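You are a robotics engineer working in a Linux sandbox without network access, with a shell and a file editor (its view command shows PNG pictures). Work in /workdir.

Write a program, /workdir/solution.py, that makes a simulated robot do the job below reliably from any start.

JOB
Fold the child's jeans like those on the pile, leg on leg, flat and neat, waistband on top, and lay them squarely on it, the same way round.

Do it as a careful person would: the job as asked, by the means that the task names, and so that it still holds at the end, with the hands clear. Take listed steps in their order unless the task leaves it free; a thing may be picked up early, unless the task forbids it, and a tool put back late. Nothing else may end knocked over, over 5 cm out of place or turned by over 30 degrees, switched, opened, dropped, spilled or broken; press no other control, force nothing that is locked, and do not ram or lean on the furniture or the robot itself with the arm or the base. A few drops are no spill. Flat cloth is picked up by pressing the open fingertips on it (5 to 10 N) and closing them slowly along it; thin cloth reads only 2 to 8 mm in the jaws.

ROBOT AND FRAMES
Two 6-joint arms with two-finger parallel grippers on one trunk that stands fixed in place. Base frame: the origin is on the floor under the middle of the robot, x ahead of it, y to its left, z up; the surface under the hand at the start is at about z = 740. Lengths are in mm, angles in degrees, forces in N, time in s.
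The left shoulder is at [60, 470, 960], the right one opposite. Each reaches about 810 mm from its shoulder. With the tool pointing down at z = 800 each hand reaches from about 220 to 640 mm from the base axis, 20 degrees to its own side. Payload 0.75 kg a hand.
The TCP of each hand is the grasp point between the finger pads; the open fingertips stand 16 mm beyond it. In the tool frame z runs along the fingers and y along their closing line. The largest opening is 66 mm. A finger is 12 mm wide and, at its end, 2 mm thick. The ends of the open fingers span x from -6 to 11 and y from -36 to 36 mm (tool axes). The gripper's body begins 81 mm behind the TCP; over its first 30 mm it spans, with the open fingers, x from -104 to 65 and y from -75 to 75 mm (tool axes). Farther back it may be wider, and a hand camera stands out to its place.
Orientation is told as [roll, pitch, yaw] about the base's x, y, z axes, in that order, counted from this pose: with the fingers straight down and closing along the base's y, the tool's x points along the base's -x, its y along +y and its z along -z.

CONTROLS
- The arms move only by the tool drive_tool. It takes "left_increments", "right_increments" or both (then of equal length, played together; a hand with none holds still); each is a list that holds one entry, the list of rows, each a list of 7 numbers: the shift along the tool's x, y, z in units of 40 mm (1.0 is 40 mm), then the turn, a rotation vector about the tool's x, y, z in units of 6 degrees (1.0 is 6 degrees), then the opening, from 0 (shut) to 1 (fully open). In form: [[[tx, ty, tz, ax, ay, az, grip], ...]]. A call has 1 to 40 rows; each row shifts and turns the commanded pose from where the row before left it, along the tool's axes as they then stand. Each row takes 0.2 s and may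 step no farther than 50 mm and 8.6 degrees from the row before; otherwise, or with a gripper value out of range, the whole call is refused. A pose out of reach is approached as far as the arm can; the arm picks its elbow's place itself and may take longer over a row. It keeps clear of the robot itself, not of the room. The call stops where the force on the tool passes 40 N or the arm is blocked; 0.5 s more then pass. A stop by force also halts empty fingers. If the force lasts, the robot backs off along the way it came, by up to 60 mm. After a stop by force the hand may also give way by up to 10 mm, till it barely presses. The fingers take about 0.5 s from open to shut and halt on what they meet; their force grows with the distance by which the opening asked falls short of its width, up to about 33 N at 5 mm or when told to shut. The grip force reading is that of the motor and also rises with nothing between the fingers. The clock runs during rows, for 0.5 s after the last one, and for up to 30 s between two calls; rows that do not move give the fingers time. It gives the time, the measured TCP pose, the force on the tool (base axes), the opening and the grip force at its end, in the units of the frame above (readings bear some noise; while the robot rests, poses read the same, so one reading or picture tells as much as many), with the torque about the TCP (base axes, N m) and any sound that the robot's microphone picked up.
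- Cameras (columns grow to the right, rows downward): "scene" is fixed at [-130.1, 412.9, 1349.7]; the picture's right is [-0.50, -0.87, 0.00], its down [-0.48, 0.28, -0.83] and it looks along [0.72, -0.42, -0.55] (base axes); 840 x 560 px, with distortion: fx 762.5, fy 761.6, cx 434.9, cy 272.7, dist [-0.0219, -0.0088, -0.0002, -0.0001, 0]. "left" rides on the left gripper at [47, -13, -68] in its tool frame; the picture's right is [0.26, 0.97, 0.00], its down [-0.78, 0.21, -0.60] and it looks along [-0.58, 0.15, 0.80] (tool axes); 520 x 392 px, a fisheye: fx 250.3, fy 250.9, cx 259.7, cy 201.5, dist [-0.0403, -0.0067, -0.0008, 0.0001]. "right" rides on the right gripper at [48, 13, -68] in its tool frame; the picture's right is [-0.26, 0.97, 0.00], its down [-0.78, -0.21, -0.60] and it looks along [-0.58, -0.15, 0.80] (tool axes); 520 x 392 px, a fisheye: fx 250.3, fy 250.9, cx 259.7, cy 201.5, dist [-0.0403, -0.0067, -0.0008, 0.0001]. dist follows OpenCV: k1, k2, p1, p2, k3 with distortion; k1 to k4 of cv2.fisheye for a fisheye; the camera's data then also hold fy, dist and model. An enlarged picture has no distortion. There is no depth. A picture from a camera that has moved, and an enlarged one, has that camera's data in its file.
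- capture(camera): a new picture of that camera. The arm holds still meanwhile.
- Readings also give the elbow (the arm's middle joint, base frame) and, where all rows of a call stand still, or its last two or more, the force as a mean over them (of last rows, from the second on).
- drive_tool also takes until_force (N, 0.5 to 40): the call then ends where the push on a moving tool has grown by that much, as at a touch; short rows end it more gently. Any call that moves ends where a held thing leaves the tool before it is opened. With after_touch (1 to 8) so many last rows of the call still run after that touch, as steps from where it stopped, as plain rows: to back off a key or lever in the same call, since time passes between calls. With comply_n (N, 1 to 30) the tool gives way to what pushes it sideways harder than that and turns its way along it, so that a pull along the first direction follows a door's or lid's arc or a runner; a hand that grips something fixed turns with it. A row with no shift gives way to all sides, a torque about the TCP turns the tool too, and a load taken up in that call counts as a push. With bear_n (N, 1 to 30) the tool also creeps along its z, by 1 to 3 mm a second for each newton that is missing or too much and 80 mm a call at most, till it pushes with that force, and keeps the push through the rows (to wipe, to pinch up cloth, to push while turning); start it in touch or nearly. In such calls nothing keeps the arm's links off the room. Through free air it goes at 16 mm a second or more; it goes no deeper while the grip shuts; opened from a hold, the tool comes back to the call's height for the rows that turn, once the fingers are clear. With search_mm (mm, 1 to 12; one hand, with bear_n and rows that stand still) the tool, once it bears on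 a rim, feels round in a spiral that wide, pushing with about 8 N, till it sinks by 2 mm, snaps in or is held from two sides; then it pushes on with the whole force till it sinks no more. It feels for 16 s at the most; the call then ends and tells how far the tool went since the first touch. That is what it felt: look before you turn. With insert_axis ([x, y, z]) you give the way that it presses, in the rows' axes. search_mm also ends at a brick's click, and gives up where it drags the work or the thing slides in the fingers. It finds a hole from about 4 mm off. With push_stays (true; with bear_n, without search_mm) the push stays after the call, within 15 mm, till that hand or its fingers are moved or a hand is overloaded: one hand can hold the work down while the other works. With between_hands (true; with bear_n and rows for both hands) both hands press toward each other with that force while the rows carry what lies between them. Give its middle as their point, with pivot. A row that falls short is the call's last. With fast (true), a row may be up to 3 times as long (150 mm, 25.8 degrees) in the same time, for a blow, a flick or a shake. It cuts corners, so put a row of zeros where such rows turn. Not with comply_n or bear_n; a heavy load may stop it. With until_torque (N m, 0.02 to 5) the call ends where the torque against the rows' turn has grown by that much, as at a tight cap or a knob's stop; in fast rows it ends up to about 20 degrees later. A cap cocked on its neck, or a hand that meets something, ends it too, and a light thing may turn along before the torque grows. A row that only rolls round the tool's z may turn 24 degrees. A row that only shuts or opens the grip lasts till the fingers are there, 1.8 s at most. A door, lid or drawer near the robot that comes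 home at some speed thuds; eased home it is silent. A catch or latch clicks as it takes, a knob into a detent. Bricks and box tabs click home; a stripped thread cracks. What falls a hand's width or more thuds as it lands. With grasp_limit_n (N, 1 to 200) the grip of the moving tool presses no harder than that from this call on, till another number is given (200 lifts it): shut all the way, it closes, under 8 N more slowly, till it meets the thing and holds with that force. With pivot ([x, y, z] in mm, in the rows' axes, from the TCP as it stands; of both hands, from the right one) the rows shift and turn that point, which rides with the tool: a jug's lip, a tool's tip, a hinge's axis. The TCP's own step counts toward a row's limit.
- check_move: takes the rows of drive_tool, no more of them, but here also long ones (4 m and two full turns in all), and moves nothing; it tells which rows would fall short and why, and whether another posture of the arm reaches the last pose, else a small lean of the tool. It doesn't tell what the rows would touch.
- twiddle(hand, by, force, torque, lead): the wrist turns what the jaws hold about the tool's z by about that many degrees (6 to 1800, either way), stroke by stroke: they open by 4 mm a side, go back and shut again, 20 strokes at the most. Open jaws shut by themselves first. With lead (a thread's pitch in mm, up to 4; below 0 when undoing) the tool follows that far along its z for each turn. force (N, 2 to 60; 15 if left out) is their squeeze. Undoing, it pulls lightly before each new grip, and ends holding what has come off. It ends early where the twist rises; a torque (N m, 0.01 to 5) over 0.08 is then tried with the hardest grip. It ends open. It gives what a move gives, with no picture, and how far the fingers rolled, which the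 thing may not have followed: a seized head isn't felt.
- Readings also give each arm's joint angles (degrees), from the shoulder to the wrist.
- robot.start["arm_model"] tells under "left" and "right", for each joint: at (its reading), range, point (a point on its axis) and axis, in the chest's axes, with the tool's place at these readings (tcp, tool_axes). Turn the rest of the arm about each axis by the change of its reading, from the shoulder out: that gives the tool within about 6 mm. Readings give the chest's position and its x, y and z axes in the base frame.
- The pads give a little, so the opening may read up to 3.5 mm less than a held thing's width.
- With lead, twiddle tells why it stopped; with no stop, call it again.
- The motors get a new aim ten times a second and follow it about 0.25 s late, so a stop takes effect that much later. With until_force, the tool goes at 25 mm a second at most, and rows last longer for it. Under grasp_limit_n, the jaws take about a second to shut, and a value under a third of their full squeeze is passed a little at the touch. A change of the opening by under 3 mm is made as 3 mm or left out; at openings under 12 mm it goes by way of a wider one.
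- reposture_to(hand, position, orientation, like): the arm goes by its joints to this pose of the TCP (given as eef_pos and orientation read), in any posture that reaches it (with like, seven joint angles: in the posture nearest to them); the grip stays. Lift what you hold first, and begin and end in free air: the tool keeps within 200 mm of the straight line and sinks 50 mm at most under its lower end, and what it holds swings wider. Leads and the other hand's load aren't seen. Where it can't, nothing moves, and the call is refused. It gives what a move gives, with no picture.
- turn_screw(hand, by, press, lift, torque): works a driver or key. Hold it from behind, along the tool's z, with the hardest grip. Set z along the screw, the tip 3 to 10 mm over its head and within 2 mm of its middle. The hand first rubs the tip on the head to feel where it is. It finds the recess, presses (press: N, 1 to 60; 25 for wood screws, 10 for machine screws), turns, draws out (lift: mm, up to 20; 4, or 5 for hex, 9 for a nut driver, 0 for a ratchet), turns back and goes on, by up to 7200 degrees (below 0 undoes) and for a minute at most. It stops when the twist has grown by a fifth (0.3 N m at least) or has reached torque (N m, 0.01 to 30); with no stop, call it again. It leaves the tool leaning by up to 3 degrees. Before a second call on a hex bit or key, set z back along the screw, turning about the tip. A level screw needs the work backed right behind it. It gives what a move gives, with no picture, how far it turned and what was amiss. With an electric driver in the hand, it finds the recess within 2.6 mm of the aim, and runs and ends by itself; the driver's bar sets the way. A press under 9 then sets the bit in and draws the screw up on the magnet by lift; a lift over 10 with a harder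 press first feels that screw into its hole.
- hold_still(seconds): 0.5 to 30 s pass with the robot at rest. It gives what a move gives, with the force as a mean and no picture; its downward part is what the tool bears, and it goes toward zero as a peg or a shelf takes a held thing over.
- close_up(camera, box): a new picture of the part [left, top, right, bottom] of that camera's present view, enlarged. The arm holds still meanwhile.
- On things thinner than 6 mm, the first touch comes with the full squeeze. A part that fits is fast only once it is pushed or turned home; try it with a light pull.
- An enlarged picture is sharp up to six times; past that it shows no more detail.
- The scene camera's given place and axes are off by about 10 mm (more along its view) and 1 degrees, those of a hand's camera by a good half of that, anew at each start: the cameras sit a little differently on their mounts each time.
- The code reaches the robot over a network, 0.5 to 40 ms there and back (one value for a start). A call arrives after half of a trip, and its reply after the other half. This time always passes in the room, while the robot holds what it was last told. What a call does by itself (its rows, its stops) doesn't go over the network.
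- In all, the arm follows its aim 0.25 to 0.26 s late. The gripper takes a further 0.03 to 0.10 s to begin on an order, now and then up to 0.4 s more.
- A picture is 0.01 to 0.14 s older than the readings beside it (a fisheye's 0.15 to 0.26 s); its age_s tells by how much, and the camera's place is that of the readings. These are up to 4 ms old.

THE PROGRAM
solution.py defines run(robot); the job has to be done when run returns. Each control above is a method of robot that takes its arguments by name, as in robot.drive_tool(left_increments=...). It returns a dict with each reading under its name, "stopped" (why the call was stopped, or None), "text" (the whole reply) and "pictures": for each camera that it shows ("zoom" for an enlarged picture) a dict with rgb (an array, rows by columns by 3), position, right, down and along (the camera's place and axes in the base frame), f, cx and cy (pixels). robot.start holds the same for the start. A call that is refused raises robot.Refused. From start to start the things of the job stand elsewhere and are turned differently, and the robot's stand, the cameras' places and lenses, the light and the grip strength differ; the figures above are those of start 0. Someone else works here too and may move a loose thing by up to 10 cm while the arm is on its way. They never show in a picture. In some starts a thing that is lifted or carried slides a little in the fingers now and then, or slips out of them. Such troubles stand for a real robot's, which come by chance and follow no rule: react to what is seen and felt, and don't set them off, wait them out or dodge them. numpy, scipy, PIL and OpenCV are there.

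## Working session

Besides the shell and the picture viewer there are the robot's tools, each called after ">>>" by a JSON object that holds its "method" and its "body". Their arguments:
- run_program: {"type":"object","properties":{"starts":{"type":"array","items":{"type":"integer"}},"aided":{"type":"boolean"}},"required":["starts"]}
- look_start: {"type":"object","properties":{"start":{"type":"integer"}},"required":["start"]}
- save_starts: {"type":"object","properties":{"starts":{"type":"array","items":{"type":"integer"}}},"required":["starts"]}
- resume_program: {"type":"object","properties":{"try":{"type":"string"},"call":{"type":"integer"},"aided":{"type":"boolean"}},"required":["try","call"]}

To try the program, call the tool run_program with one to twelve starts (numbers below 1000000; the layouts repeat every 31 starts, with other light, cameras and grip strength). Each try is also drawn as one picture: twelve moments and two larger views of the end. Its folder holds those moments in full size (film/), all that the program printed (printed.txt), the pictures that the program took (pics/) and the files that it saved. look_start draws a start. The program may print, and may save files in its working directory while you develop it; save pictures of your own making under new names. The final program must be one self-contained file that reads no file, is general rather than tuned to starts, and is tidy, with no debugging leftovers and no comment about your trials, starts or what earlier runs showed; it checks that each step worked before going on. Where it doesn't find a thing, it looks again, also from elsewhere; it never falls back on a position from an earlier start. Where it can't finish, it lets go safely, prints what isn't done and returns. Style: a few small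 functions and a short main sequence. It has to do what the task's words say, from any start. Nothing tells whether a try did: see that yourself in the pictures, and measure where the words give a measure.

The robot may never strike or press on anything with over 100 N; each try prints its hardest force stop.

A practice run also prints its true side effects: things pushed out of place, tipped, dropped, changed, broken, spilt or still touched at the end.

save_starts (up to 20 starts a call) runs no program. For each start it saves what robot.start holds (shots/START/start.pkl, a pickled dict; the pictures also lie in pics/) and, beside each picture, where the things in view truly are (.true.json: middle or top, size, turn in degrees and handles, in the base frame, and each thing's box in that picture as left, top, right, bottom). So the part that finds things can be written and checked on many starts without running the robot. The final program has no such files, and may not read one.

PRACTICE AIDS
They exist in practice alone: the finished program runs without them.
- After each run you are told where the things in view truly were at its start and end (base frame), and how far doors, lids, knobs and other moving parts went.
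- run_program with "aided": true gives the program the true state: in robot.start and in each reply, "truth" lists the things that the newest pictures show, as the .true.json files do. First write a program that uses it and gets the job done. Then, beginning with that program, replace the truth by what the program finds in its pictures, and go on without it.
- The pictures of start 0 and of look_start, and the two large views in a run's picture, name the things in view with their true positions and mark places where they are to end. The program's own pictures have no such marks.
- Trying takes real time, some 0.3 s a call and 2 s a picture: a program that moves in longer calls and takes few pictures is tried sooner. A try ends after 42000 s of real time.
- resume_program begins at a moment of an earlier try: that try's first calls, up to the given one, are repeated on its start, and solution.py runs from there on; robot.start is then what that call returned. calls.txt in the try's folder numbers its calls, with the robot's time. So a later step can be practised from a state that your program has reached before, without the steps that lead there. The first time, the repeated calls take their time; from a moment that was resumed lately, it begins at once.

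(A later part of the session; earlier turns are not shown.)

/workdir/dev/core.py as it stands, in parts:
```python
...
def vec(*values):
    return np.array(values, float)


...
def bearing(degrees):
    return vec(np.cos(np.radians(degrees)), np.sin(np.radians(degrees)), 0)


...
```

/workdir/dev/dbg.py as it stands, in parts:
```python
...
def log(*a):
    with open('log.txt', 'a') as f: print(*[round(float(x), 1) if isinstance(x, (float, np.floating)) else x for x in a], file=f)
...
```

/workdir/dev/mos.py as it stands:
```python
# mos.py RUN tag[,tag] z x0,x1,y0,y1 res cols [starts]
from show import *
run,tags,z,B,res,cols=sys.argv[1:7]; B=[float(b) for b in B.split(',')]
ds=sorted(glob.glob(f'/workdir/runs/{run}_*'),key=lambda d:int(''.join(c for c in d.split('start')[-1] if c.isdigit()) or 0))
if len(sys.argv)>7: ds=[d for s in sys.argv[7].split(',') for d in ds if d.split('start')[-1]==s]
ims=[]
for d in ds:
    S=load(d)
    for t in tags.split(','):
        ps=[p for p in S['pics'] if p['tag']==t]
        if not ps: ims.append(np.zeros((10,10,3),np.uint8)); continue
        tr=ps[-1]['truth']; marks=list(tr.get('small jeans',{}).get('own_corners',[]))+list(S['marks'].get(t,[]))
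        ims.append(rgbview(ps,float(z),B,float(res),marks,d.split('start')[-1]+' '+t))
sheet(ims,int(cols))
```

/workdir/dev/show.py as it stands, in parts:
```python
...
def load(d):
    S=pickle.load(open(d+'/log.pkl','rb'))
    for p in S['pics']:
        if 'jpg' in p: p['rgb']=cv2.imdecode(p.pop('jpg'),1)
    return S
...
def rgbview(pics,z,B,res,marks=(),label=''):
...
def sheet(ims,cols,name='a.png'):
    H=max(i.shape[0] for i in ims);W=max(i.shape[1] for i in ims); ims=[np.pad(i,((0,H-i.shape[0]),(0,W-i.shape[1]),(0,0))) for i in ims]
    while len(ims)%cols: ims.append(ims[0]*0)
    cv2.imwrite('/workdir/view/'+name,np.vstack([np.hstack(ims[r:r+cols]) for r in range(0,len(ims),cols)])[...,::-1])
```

```bash
cd /workdir; for s in 0 8 12 20; do echo "--- $s"; grep -E "^  >|!!|Error|Trace" runs/020_start$s/log.txt | grep -v misfit | cut -c1-150; done; cd dev; python3 mos.py 020 end 815 200,680,-580,-150 1.0 4
```

```text
--- 0
  > SEEN pile origin [ 309.7 -382.1] dir 0.5 L 225.2 W 168.4 A 368.8
  > SEEN jeans origin [439.5 435.1] dir -88.3 L 642.7 W 366.4 A 1738.8
  > wall 652.0
  > edge miss 0.5
  > edge miss 2.5
  > left held 84.8 129.1 slant 18 lean 0.0
  > right held 617.5 172.5 slant -45 lean 21.0
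  > SEEN jeans origin [354.  437.7] dir -90.3 L 647.7 W 167.4 A 859.4
  > edge miss -1.5
  > left scooped 39.7 27.0 swerve 0.0 w 4.4
  > room 84.8 draw 80.2
  > edge miss 13.5
  > right scooped 608.9 -34.2 swerve 0.0 w 3.3
  > SEEN doubled origin [361.2 493.3] dir -87.5 L 515.8 W 176.3 A 676.1
  > left tip in doubled 67.7 36.7 held 39.7 27.0
  > SEEN jeans origin [362.6 220.5] dir -86.9 L 243.4 W 158.0 A 371.8
  > SEEN pile origin [ 312.  -383.3] dir 0.6 L 225.2 W 170.5 A 369.8
  > edge miss -4.5
  > right scooped 182.5 -0.7 swerve 0.0 w 12.6
  > release lean 43.0
  > SEEN end origin [ 316.  -382.6] dir 2.0 L 239.3 W 162.9 A 380.2
  > over 14.9
--- 8
  > SEEN pile origin [ 227.1 -343.3] dir 11.4 L 228.8 W 172.4 A 381.0
  > SEEN jeans origin [368.6 490.6] dir -83.8 L 646.8 W 368.2 A 1754.8
  > wall 688.0
  > edge miss 0.5
  > edge miss -3.5
  > left held 84.8 128.1 slant 18 lean 0.0
  > right held 623.1 171.0 slant -45 lean 25.0
  > SEEN jeans origin [285.  487.5] dir -86.2 L 651.7 W 162.3 A 863.0
  > edge miss 4.5
  > left scooped 34.2 22.6 swerve -24.0 w 4.3
  > room 60.9 draw 104.1
  > edge miss -3.5
  > right scooped 613.2 -25.4 swerve 0.0 w 3.1
  > SEEN doubled origin [360.7 482. ] dir -87.2 L 514.9 W 173.3 A 692.8
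  > left tip in doubled 50.5 31.1 held 34.2 22.6
  > SEEN jeans origin [371.6 211.2] dir -88.2 L 246.2 W 162.7 A 387.6
  > SEEN pile origin [ 228.7 -343.3] dir 11.2 L 228.9 W 172.9 A 380.3
  > edge miss -16.5
  > right scooped 186.3 -0.3 swerve 0.0 w 12.5
  > release lean 45.0
  > SEEN end origin [ 226.9 -348.4] dir 12.2 L 243.5 W 169.0 A 391.4
  > over 8.0
--- 12
  > SEEN pile origin [ 368.7 -445.2] dir 22.5 L 227.7 W 173.2 A 376.1
  > SEEN jeans origin [448.9 455.5] dir -97.6 L 642.3 W 365.6 A 1735.5
  > wall 644.0
  > edge miss 0.5
  > edge miss -4.5
  > left held 85.2 127.9 slant 18 lean 0.0
  > right held 619.3 163.8 slant -45 lean 0.0
  > SEEN jeans origin [359.5 472.2] dir -98.5 L 643.1 W 171.7 A 859.1
  > edge miss -2.5
  > left scooped 35.0 26.8 swerve -28.0 w 5.4
  > room inf draw 10
  > edge miss 13.5
  > right scooped 605.8 -29.2 swerve 24.0 w 3.2
  > SEEN doubled origin [374.8 474.8] dir -90.4 L 500.1 W 172.0 A 681.6
  > left tip in doubled 42.8 25.7 held 35.0 26.8
  > SEEN jeans origin [376.6 213.8] dir -91.3 L 240.0 W 171.1 A 396.6
  > SEEN pile origin [ 369.  -445.5] dir 22.5 L 227.1 W 172.8 A 374.2
  > edge miss -3.5
  > right scooped 182.7 0.5 swerve 0.0 w 13.3
  > release lean 27.4
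  > SEEN end origin [ 367.2 -447.8] dir 25.6 L 239.9 W 170.7 A 395.9
  > over 7.5
--- 20
  > SEEN pile origin [ 344.1 -373.4] dir 12.5 L 227.2 W 172.1 A 374.8
  > SEEN jeans origin [455.5 473.6] dir -84.4 L 643.8 W 366.8 A 1746.7
  > wall 700.0
  > edge miss -0.5
  > edge miss 0.5
   !! right hand out of reach, approached as far as the arm can: row 1 (row 1: joint 2 at its end (1 is at the shoulder); short by 3.0 mm and 0.0 degr
  > left held 85.1 130.0 slant 18 lean 0.0
  > right held 622.0 173.3 slant -55 lean 43.6
  > SEEN jeans origin [362.3 466.9] dir -85.6 L 643.5 W 171.9 A 856.9
  > edge miss -0.5
  > left scooped 38.2 32.2 swerve -0.0 w 4.4
  > room 82.4 draw 82.6
  > edge miss 6.5
  > right scooped 604.6 -32.3 swerve 0.0 w 3.4
  > SEEN doubled origin [393.4 443. ] dir -88.9 L 480.3 W 174.9 A 670.5
  > left tip in doubled 15.5 34.4 held 38.2 32.2
  > SEEN jeans origin [386.4 207.4] dir -85.9 L 248.6 W 169.2 A 398.2
  > SEEN pile origin [ 343.7 -372.9] dir 12.4 L 226.5 W 172.2 A 373.2
  > edge miss -11.5
  > right scooped 188.3 0.3 swerve 0.0 w 12.2
  > release lean 28.0
  > SEEN end origin [ 335.4 -387.8] dir 17.8 L 249.3 W 171.0 A 409.6
  > over 8.1
```

View /workdir/view/a.png

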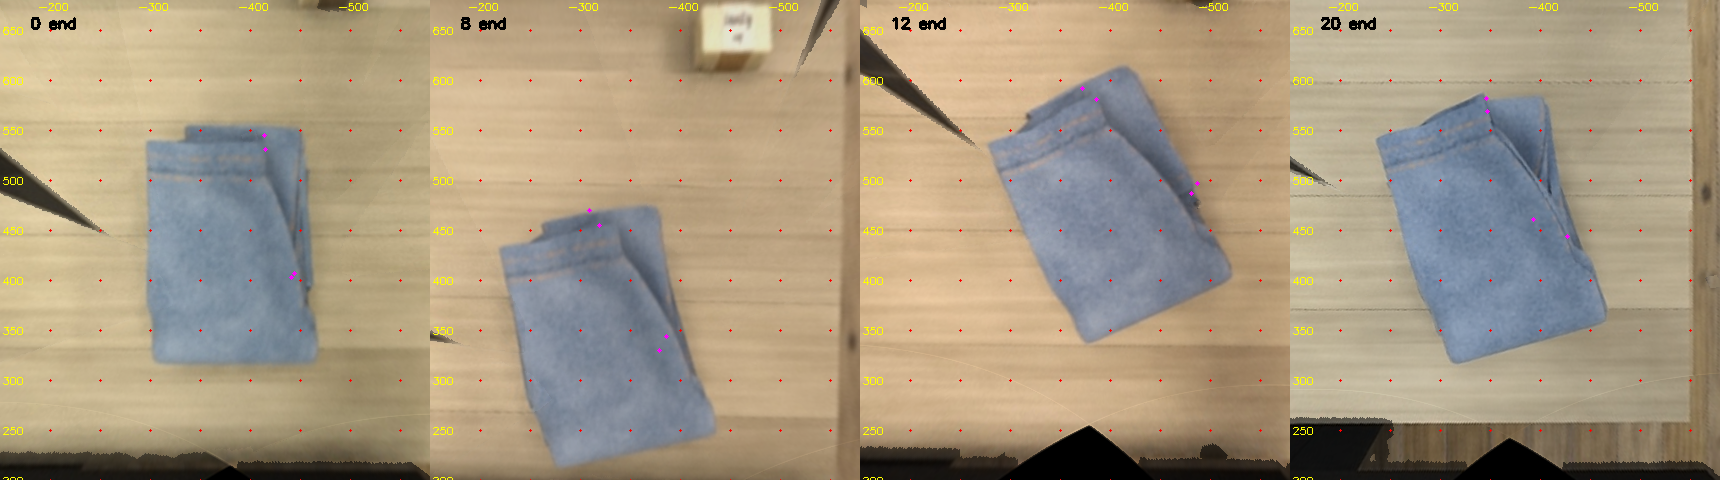

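View /workdir/runs/020_start0/film.png

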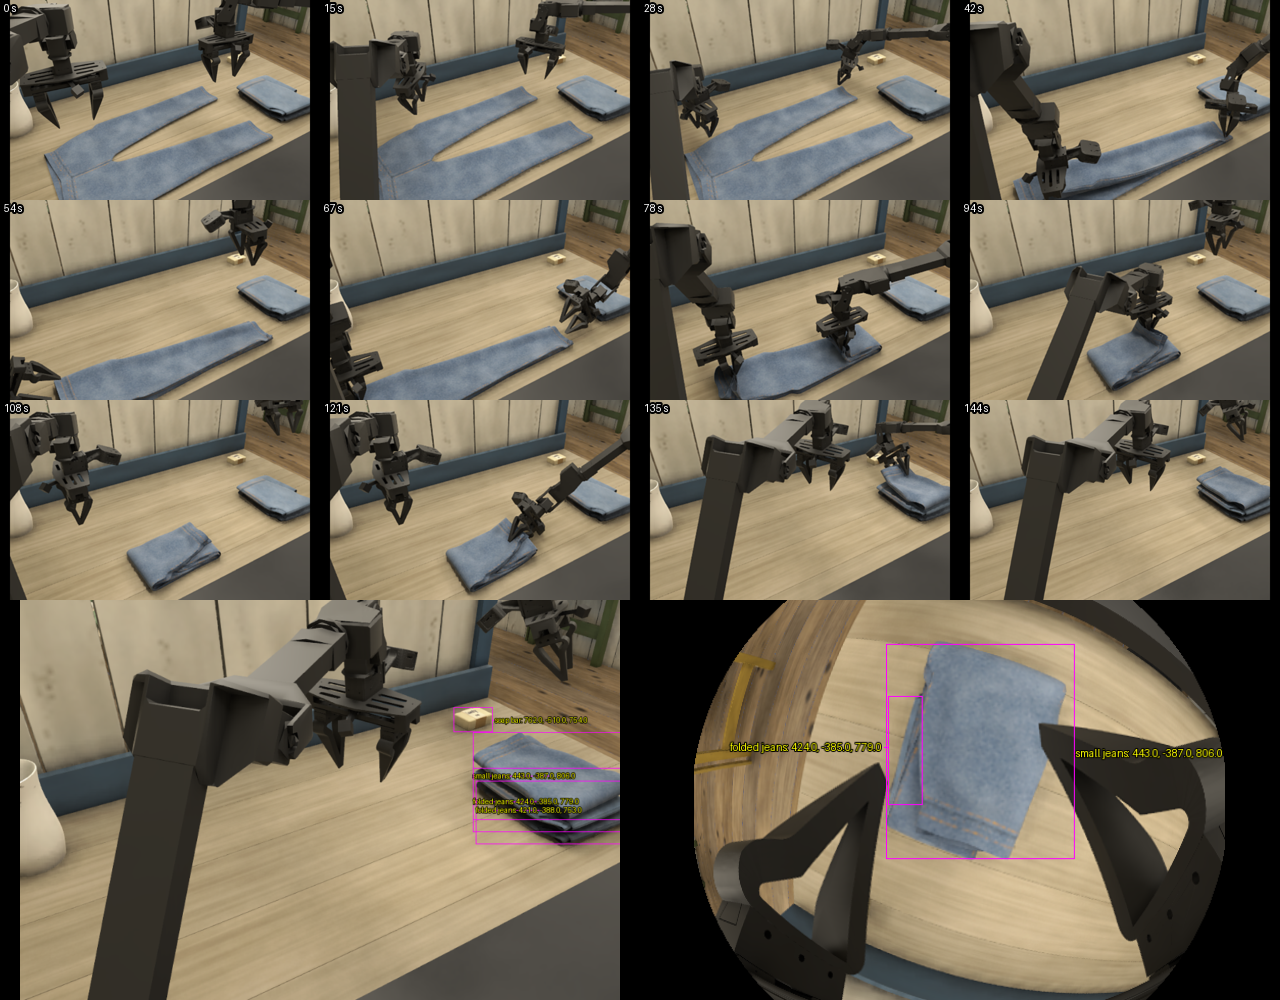

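```bash
cd /workdir/dev; cat > score.py <<'P'
# score.py RUN : true final geometry in the pile's frame (u toward waistband, v left)
from show import *
import re
def frame(S):
    T=S['pics'][-1]['truth']; P=T['folded jeans']; d=P['yaw']+90; c=vec(*P['centre'][:2],0)
    return T,(lambda q:np.round([(np.r_[q[:2],0]-c)@bearing(d),(np.r_[q[:2],0]-c)@bearing(d+90)]).astype(int))
for d in sorted(glob.glob(f'/workdir/runs/{sys.argv[1]}_*'),key=lambda d:int(d.split('start')[-1])):
    S=pickle.load(open(d+'/log.pkl','rb'))
    try: T,f=frame(S)
    except KeyError: print(d,'no truth'); continue
    J=T['small jeans']; B=np.array([f(vec(*q)) for q in J['corners']]); O=np.array([f(vec(*q)) for q in J['own_corners']])
    print(d.split('start')[-1].rjust(6),'box',B.tolist(),'mid',f(vec(*J['centre'])),'neck',f(vec(*J['neck'])),'waist',O[2:].tolist(),'hems',O[:2].tolist(),'top',J['top_z'])
P
python3 score.py 020; python3 - <<'P'
from show import *
ims=[]
for s in (0,8,12,20):
    S=load(f'/workdir/runs/020_start{s}'); T=S['pics'][-1]['truth']['folded jeans']; c=T['centre']
    for tg,z in (('pile',790),):
        ims.append(rgbview([p for p in S['pics'] if p['tag']==tg][-2:],z,(c[0]-170,c[0]+170,c[1]-170,c[1]+170),0.75,[vec(*c)+a*120.5*bearing(T['yaw']+90)+b*93*bearing(T['yaw']) for a in(-1,1) for b in (-1,1)],str(s)))
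for s in (0,8,12,20):
    S=load(f'/workdir/runs/020_start{s}'); T=S['pics'][-1]['truth']['folded jeans']; c=T['centre']
    ims.append(rgbview([p for p in S['pics'] if p['tag']=='end'],818,(c[0]-170,c[0]+170,c[1]-170,c[1]+170),0.75,[vec(*c)+a*120.5*bearing(T['yaw']+90)+b*93*bearing(T['yaw']) for a in(-1,1) for b in (-1,1)],str(s)))
sheet(ims,4)
P
sed -n '/== waist/,/== scoop/p' ../runs/020_start0/log.txt | cut -c1-200
```

```text
     0 box [[133, -69], [118, 84], [-109, 76], [-108, -82]] mid [19 -2] neck [117  86] waist [[121, -29], [107, -30]] hems [[-17, -59], [-21, -56]] top 842.0
     8 box [[122, -78], [107, 82], [-123, 65], [-117, -93]] mid [  8 -11] neck [105  82] waist [[116, -26], [99, -32]] hems [[-23, -75], [-35, -65]] top 845.0
    12 box [[129, -64], [105, 94], [-122, 74], [-113, -84]] mid [11 -3] neck [103  92] waist [[117, -14], [102, -23]] hems [[-14, -85], [-21, -76]] top 839.0
    20 box [[117, -79], [108, 94], [-132, 63], [-121, -93]] mid [  5 -10] neck [108  94] waist [[122, -21], [109, -19]] hems [[-6, -42], [-29, -71]] top 844.0
== waist
#49 t=54.3 l goal=[376, 432, 790] off=[-2, -3, 4] ang=0 F=[-4, -2, 3] w=65.9
  > edge miss -1.5
#51 t=55.1 l goal=[378, 428, 780] off=[-2, -3, 4] ang=1 F=[-4, -1, 3] w=65.9
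#52 t=55.9 l goal=[379, 427, 769] off=[-1, -3, 5] ang=1 F=[-4, -1, 3] w=65.9
#53 t=56.6 l goal=[379, 427, 766] off=[0, -3, 5] ang=1 F=[-6, 0, 6] w=65.9
      truth own [[268, -216, 748], [275, -200, 762], [317, 422, 768], [324, 427, 747]] box [[437, 428], [324, 427], [268, -216], [377, -214]] top 768.0 neck [437.0, 428.0, 752.0]
#55 t=58.4 l goal=[378, 398, 770] off=[5, 4, 1] ang=1 F=[3, 7, 4] w=65.9
      truth own [[268, -216, 748], [275, -200, 762], [315, 417, 775], [328, 425, 753]] box [[429, 427], [315, 417], [268, -216], [377, -214]] top 785.0 neck [429.0, 427.0, 762.0]
#57 t=59.6 l goal=[378, 398, 770] off=[2, -1, 0] ang=0 F=[3, 2, 0] w=4.4
  > left scooped 39.7 27.0 swerve 0.0 w 4.4
      truth own [[282, -144, 748], [288, -128, 762], [312, 476, 790], [323, 498, 764]] box [[421, 502], [323, 498], [282, -144], [391, -139]] top 793.0 neck [424.0, 499.0, 773.0]
#59 t=62.8 l goal=[379, 478, 774] off=[-1, -4, -6] ang=1 F=[6, -1, -4] w=4.4
  > room 84.8 draw 80.2
== hem
#60 t=66.8 r goal=[317, -124, 790] off=[2, 4, 6] ang=0 F=[0, -1, 3] w=65.5
  > edge miss 13.5
#62 t=67.8 r goal=[315, -136, 778] off=[4, 7, 9] ang=1 F=[2, 3, 1] w=65.5
#63 t=68.8 r goal=[312, -139, 764] off=[4, 7, 9] ang=1 F=[2, 0, 2] w=65.5
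#64 t=69.5 r goal=[312, -139, 761] off=[4, 6, 10] ang=1 F=[0, -2, 6] w=65.1
      truth own [[281, -132, 744], [283, -121, 762], [311, 476, 790], [323, 500, 764]] box [[420, 503], [323, 500], [279, -134], [383, -136]] top 794.0 neck [423.0, 500.0, 774.0]
#66 t=71.3 r goal=[312, -108, 765] off=[1, 3, 7] ang=1 F=[-2, -2, 2] w=65.5
      truth own [[285, -130, 764], [281, -115, 777], [311, 476, 790], [323, 500, 765]] box [[420, 503], [323, 500], [281, -128], [381, -135]] top 794.0 neck [423.0, 500.0, 774.0]
#68 t=72.5 r goal=[312, -108, 765] off=[1, 3, 6] ang=1 F=[-1, -2, 2] w=3.3
  > right scooped 608.9 -34.2 swerve 0.0 w 3.3
== fold2
      truth own [[317, -235, 826], [292, -216, 841], [322, 347, 793], [338, 374, 775]] box [[424, 374], [341, 379], [287, -222], [364, -250]] top 852.0 neck [427.0, 369.0, 785.0]
#70 t=75.4 l goal=[387, 335, 770] off=[0, 1, 3] ang=1 F=[-6, 3, 2] w=4.4
#70 t=75.4 r goal=[326, -214, 835] off=[-1, 4, -2] ang=1 F=[4, 4, -3] w=3.3
      truth own [[297, 27, 791], [300, 44, 779], [322, 344, 793], [337, 372, 774]] box [[426, 372], [341, 377], [282, -93], [403, -100]] top 799.0 neck [428.0, 367.0, 784.0]
#71 t=78.1 r goal=[326, 31, 766] off=[2, 0, 5] ang=0 F=[-5, -9, 1] w=3.3
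      truth own [[298, 30, 789], [301, 48, 777], [322, 344, 793], [338, 372, 775]] box [[426, 372], [341, 377], [282, -92], [403, -99]] top 799.0 neck [428.0, 366.0, 784.0]
#72 t=79.0 r goal=[324, 31, 761] off=[5, 3, 8] ang=0 F=[1, 2, 2] w=3.3
      truth own [[314, 5, 792], [299, 58, 755], [323, 344, 793], [338, 372, 775]] box [[426, 372], [341, 377], [282, -94], [403, -100]] top 799.0 neck [429.0, 366.0, 784.0]
#74 t=80.2 r goal=[324, 31, 761] off=[3, 2, 4] ang=0 F=[0, -1, 1] w=65.9
      truth own [[300, 49, 774], [298, 58, 754], [323, 344, 793], [338, 372, 775]] box [[426, 372], [341, 377], [281, -95], [403, -101]] top 799.0 neck [429.0, 366.0, 784.0]
#75 t=81.5 r goal=[324, 31, 851] off=[-2, -4, -18] ang=2 F=[0, -1, -2] w=65.9
== doubled
      truth own [[311, 121, 774], [310, 129, 754], [336, 428, 791], [346, 451, 765]] box [[445, 453], [346, 451], [293, -23], [414, -29]] top 793.0 neck [447.0, 450.0, 773.0]
#76 t=83.1 l goal=[402, 430, 770] off=[-1, -4, -3] ang=1 F=[4, -2, -1] w=4.4
#77 t=85.0 r goal=[286, 0, 1010] off=[4, 0, -11] ang=1 F=[4, 9, 2] w=65.9
#79 t=87.1 r goal=[355, -41, 1010] off=[0, -1, -5] ang=1 F=[-2, -4, -3] w=65.9
  > SEEN doubled origin [361.2 493.3] dir -87.5 L 515.8 W 176.3 A 676.1
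  > left tip in doubled 67.7 36.7 held 39.7 27.0
#81 t=89.4 r goal=[400, -230, 1000] off=[0, 4, -6] ang=1 F=[6, 5, 2] w=65.9
== fold3
      truth own [[312, 116, 767], [310, 132, 753], [338, -3, 798], [344, 15, 804]] box [[415, -26], [444, 217], [285, 214], [294, -20]] top 812.0 neck [450.0, 25.0, 810.0]
#82 t=93.6 l goal=[401, 20, 778] off=[2, 3, 2] ang=1 F=[-6, 9, 3] w=4.4
      truth own [[313, 116, 767], [310, 132, 753], [338, -5, 796], [345, 13, 804]] box [[415, -26], [444, 216], [286, 214], [294, -20]] top 811.0 neck [451.0, 22.0, 808.0]
#83 t=94.4 l goal=[400, 18, 776] off=[5, 3, 2] ang=1 F=[-4, 4, 2] w=4.4
      truth own [[312, 117, 766], [309, 132, 753], [337, -17, 782], [351, 28, 813]] box [[415, -26], [444, 217], [285, 215], [294, -20]] top 813.0 neck [432.0, 36.0, 812.0]
#85 t=95.6 l goal=[400, 18, 776] off=[4, 1, -1] ang=1 F=[3, -4, 2] w=65.9
      truth own [[312, 117, 766], [309, 132, 753], [337, -19, 773], [341, -5, 792]] box [[452, -17], [444, 217], [285, 215], [294, -20]] top 802.0 neck [453.0, -14.0, 771.0]
#86 t=97.0 l goal=[400, 18, 866] off=[0, 6, -27] ang=3 F=[0, 0, -3] w=65.9
== packet
      truth own [[312, 117, 767], [309, 132, 753], [337, -20, 772], [340, -7, 789]] box [[452, -18], [444, 217], [285, 215], [294, -21]] top 797.0 neck [454.0, -16.0, 766.0]
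#87 t=100.1 l goal=[400, 340, 970] off=[4, -2, -8] ang=1 F=[6, -2, -2] w=65.9
#88 t=102.1 r goal=[282, 8, 1010] off=[3, -4, 6] ang=0 F=[-3, -8, -3] w=65.9
#90 t=104.1 r goal=[357, -35, 1010] off=[0, -2, 5] ang=0 F=[-3, -6, -4] w=65.9
  > SEEN jeans origin [362.6 220.5] dir -86.9 L 243.4 W 158.0 A 371.8
== pile
#92 t=107.7 r goal=[431, -382, 1010] off=[1, 1, 3] ang=1 F=[-7, -1, -2] w=65.9
#94 t=109.7 r goal=[430, -376, 1010] off=[3, 0, -1] ang=1 F=[5, 1, 2] w=65.9
  > SEEN pile origin [ 312.  -383.3] dir 0.6 L 225.2 W 170.5 A 369.8
== scoop
```

View /workdir/view/a.png

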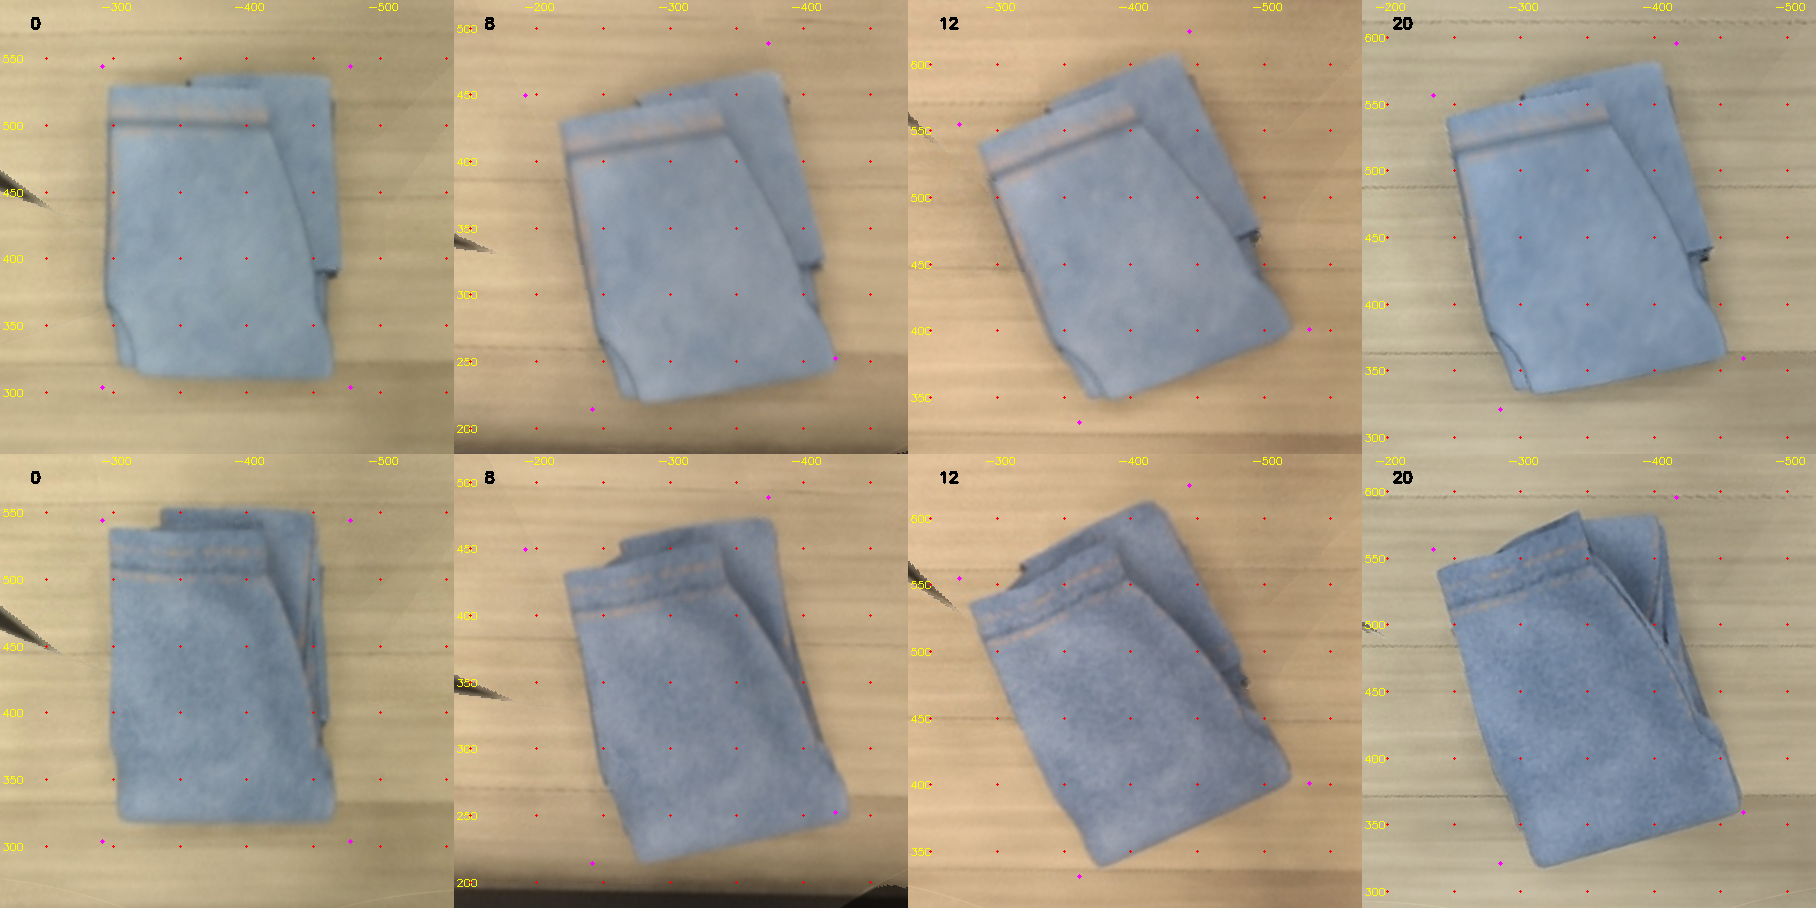

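```bash
cd /workdir/dev; python3 - <<'P'
from show import *
ims=[]
for s in (0,8,12,20):
    S=load(f'/workdir/runs/020_start{s}')
    for tg,z,B in (('strip',752,(170,520,-260,520)),('doubled',754,(170,520,-80,400)),('packet',762,(170,520,-80,280))):
        ps=[p for p in S['pics'] if p['tag']==tg]
        ims.append(rgbview(ps,z,B,1.0,ps[-1]['truth']['small jeans']['own_corners'],f'{s} {tg}'))
cv2.imwrite('/workdir/view/a.png',np.vstack([np.hstack(ims[i:i+3]) for i in range(0,12,3)])[...,::-1])
P
for s in 0 8 12 20; do echo $s; sed -n '/== fold1/,/== waist/p' ../runs/020_start$s/log.txt | grep "truth own" | tail -1;  sed -n '/== doubled/,/== fold3/p' ../runs/020_start$s/log.txt | grep "truth own" | tail -1; sed -n '/== packet/,/== scoop/p' ../runs/020_start$s/log.txt | grep "truth own" | tail -1; done
```

```text
0
      truth own [[268, -216, 748], [275, -200, 763], [317, 422, 769], [321, 428, 748]] box [[438, 430], [321, 428], [268, -216], [377, -214]] top 769.0 neck [438.0, 430.0, 756.0]
      truth own [[311, 121, 774], [310, 129, 754], [336, 428, 791], [346, 451, 765]] box [[445, 453], [346, 451], [293, -23], [414, -29]] top 793.0 neck [447.0, 450.0, 773.0]
      truth own [[312, 117, 767], [309, 132, 753], [337, -20, 772], [340, -7, 789]] box [[452, -18], [444, 217], [285, 215], [294, -21]] top 797.0 neck [454.0, -16.0, 766.0]
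8
      truth own [[249, -160, 748], [258, -145, 761], [237, 478, 769], [242, 486, 748]] box [[357, -149], [358, 499], [242, 486], [249, -160]] top 769.0 neck [358.0, 499.0, 755.0]
      truth own [[312, 125, 772], [310, 137, 753], [320, 456, 770], [327, 463, 749]] box [[423, 460], [327, 463], [293, -17], [414, -21]] top 795.0 neck [425.0, 456.0, 783.0]
12
      truth own [[182, -157, 748], [191, -142, 765], [325, 468, 770], [330, 472, 748]] box [[447, 457], [330, 472], [182, -157], [290, -170]] top 770.0 neck [447.0, 457.0, 754.0]
      truth own [[290, 112, 773], [293, 121, 754], [341, 451, 770], [354, 458, 753]] box [[449, 443], [341, 451], [291, -27], [412, -27]] top 800.0 neck [449.0, 443.0, 790.0]
20
      truth own [[328, -186, 747], [338, -166, 765], [335, 455, 770], [339, 458, 748]] box [[457, 467], [335, 455], [328, -186], [436, -175]] top 770.0 neck [457.0, 467.0, 753.0]
      truth own [[364, 83, 777], [330, 116, 754], [369, 428, 800], [382, 453, 771]] box [[478, 454], [382, 453], [313, -33], [432, -40]] top 800.0 neck [480.0, 451.0, 778.0]
      truth own [[364, 87, 762], [328, 117, 752], [375, -45, 771], [383, -30, 793]] box [[493, -33], [469, 210], [313, 205], [315, -33]] top 799.0 neck [493.0, -33.0, 757.0]
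```

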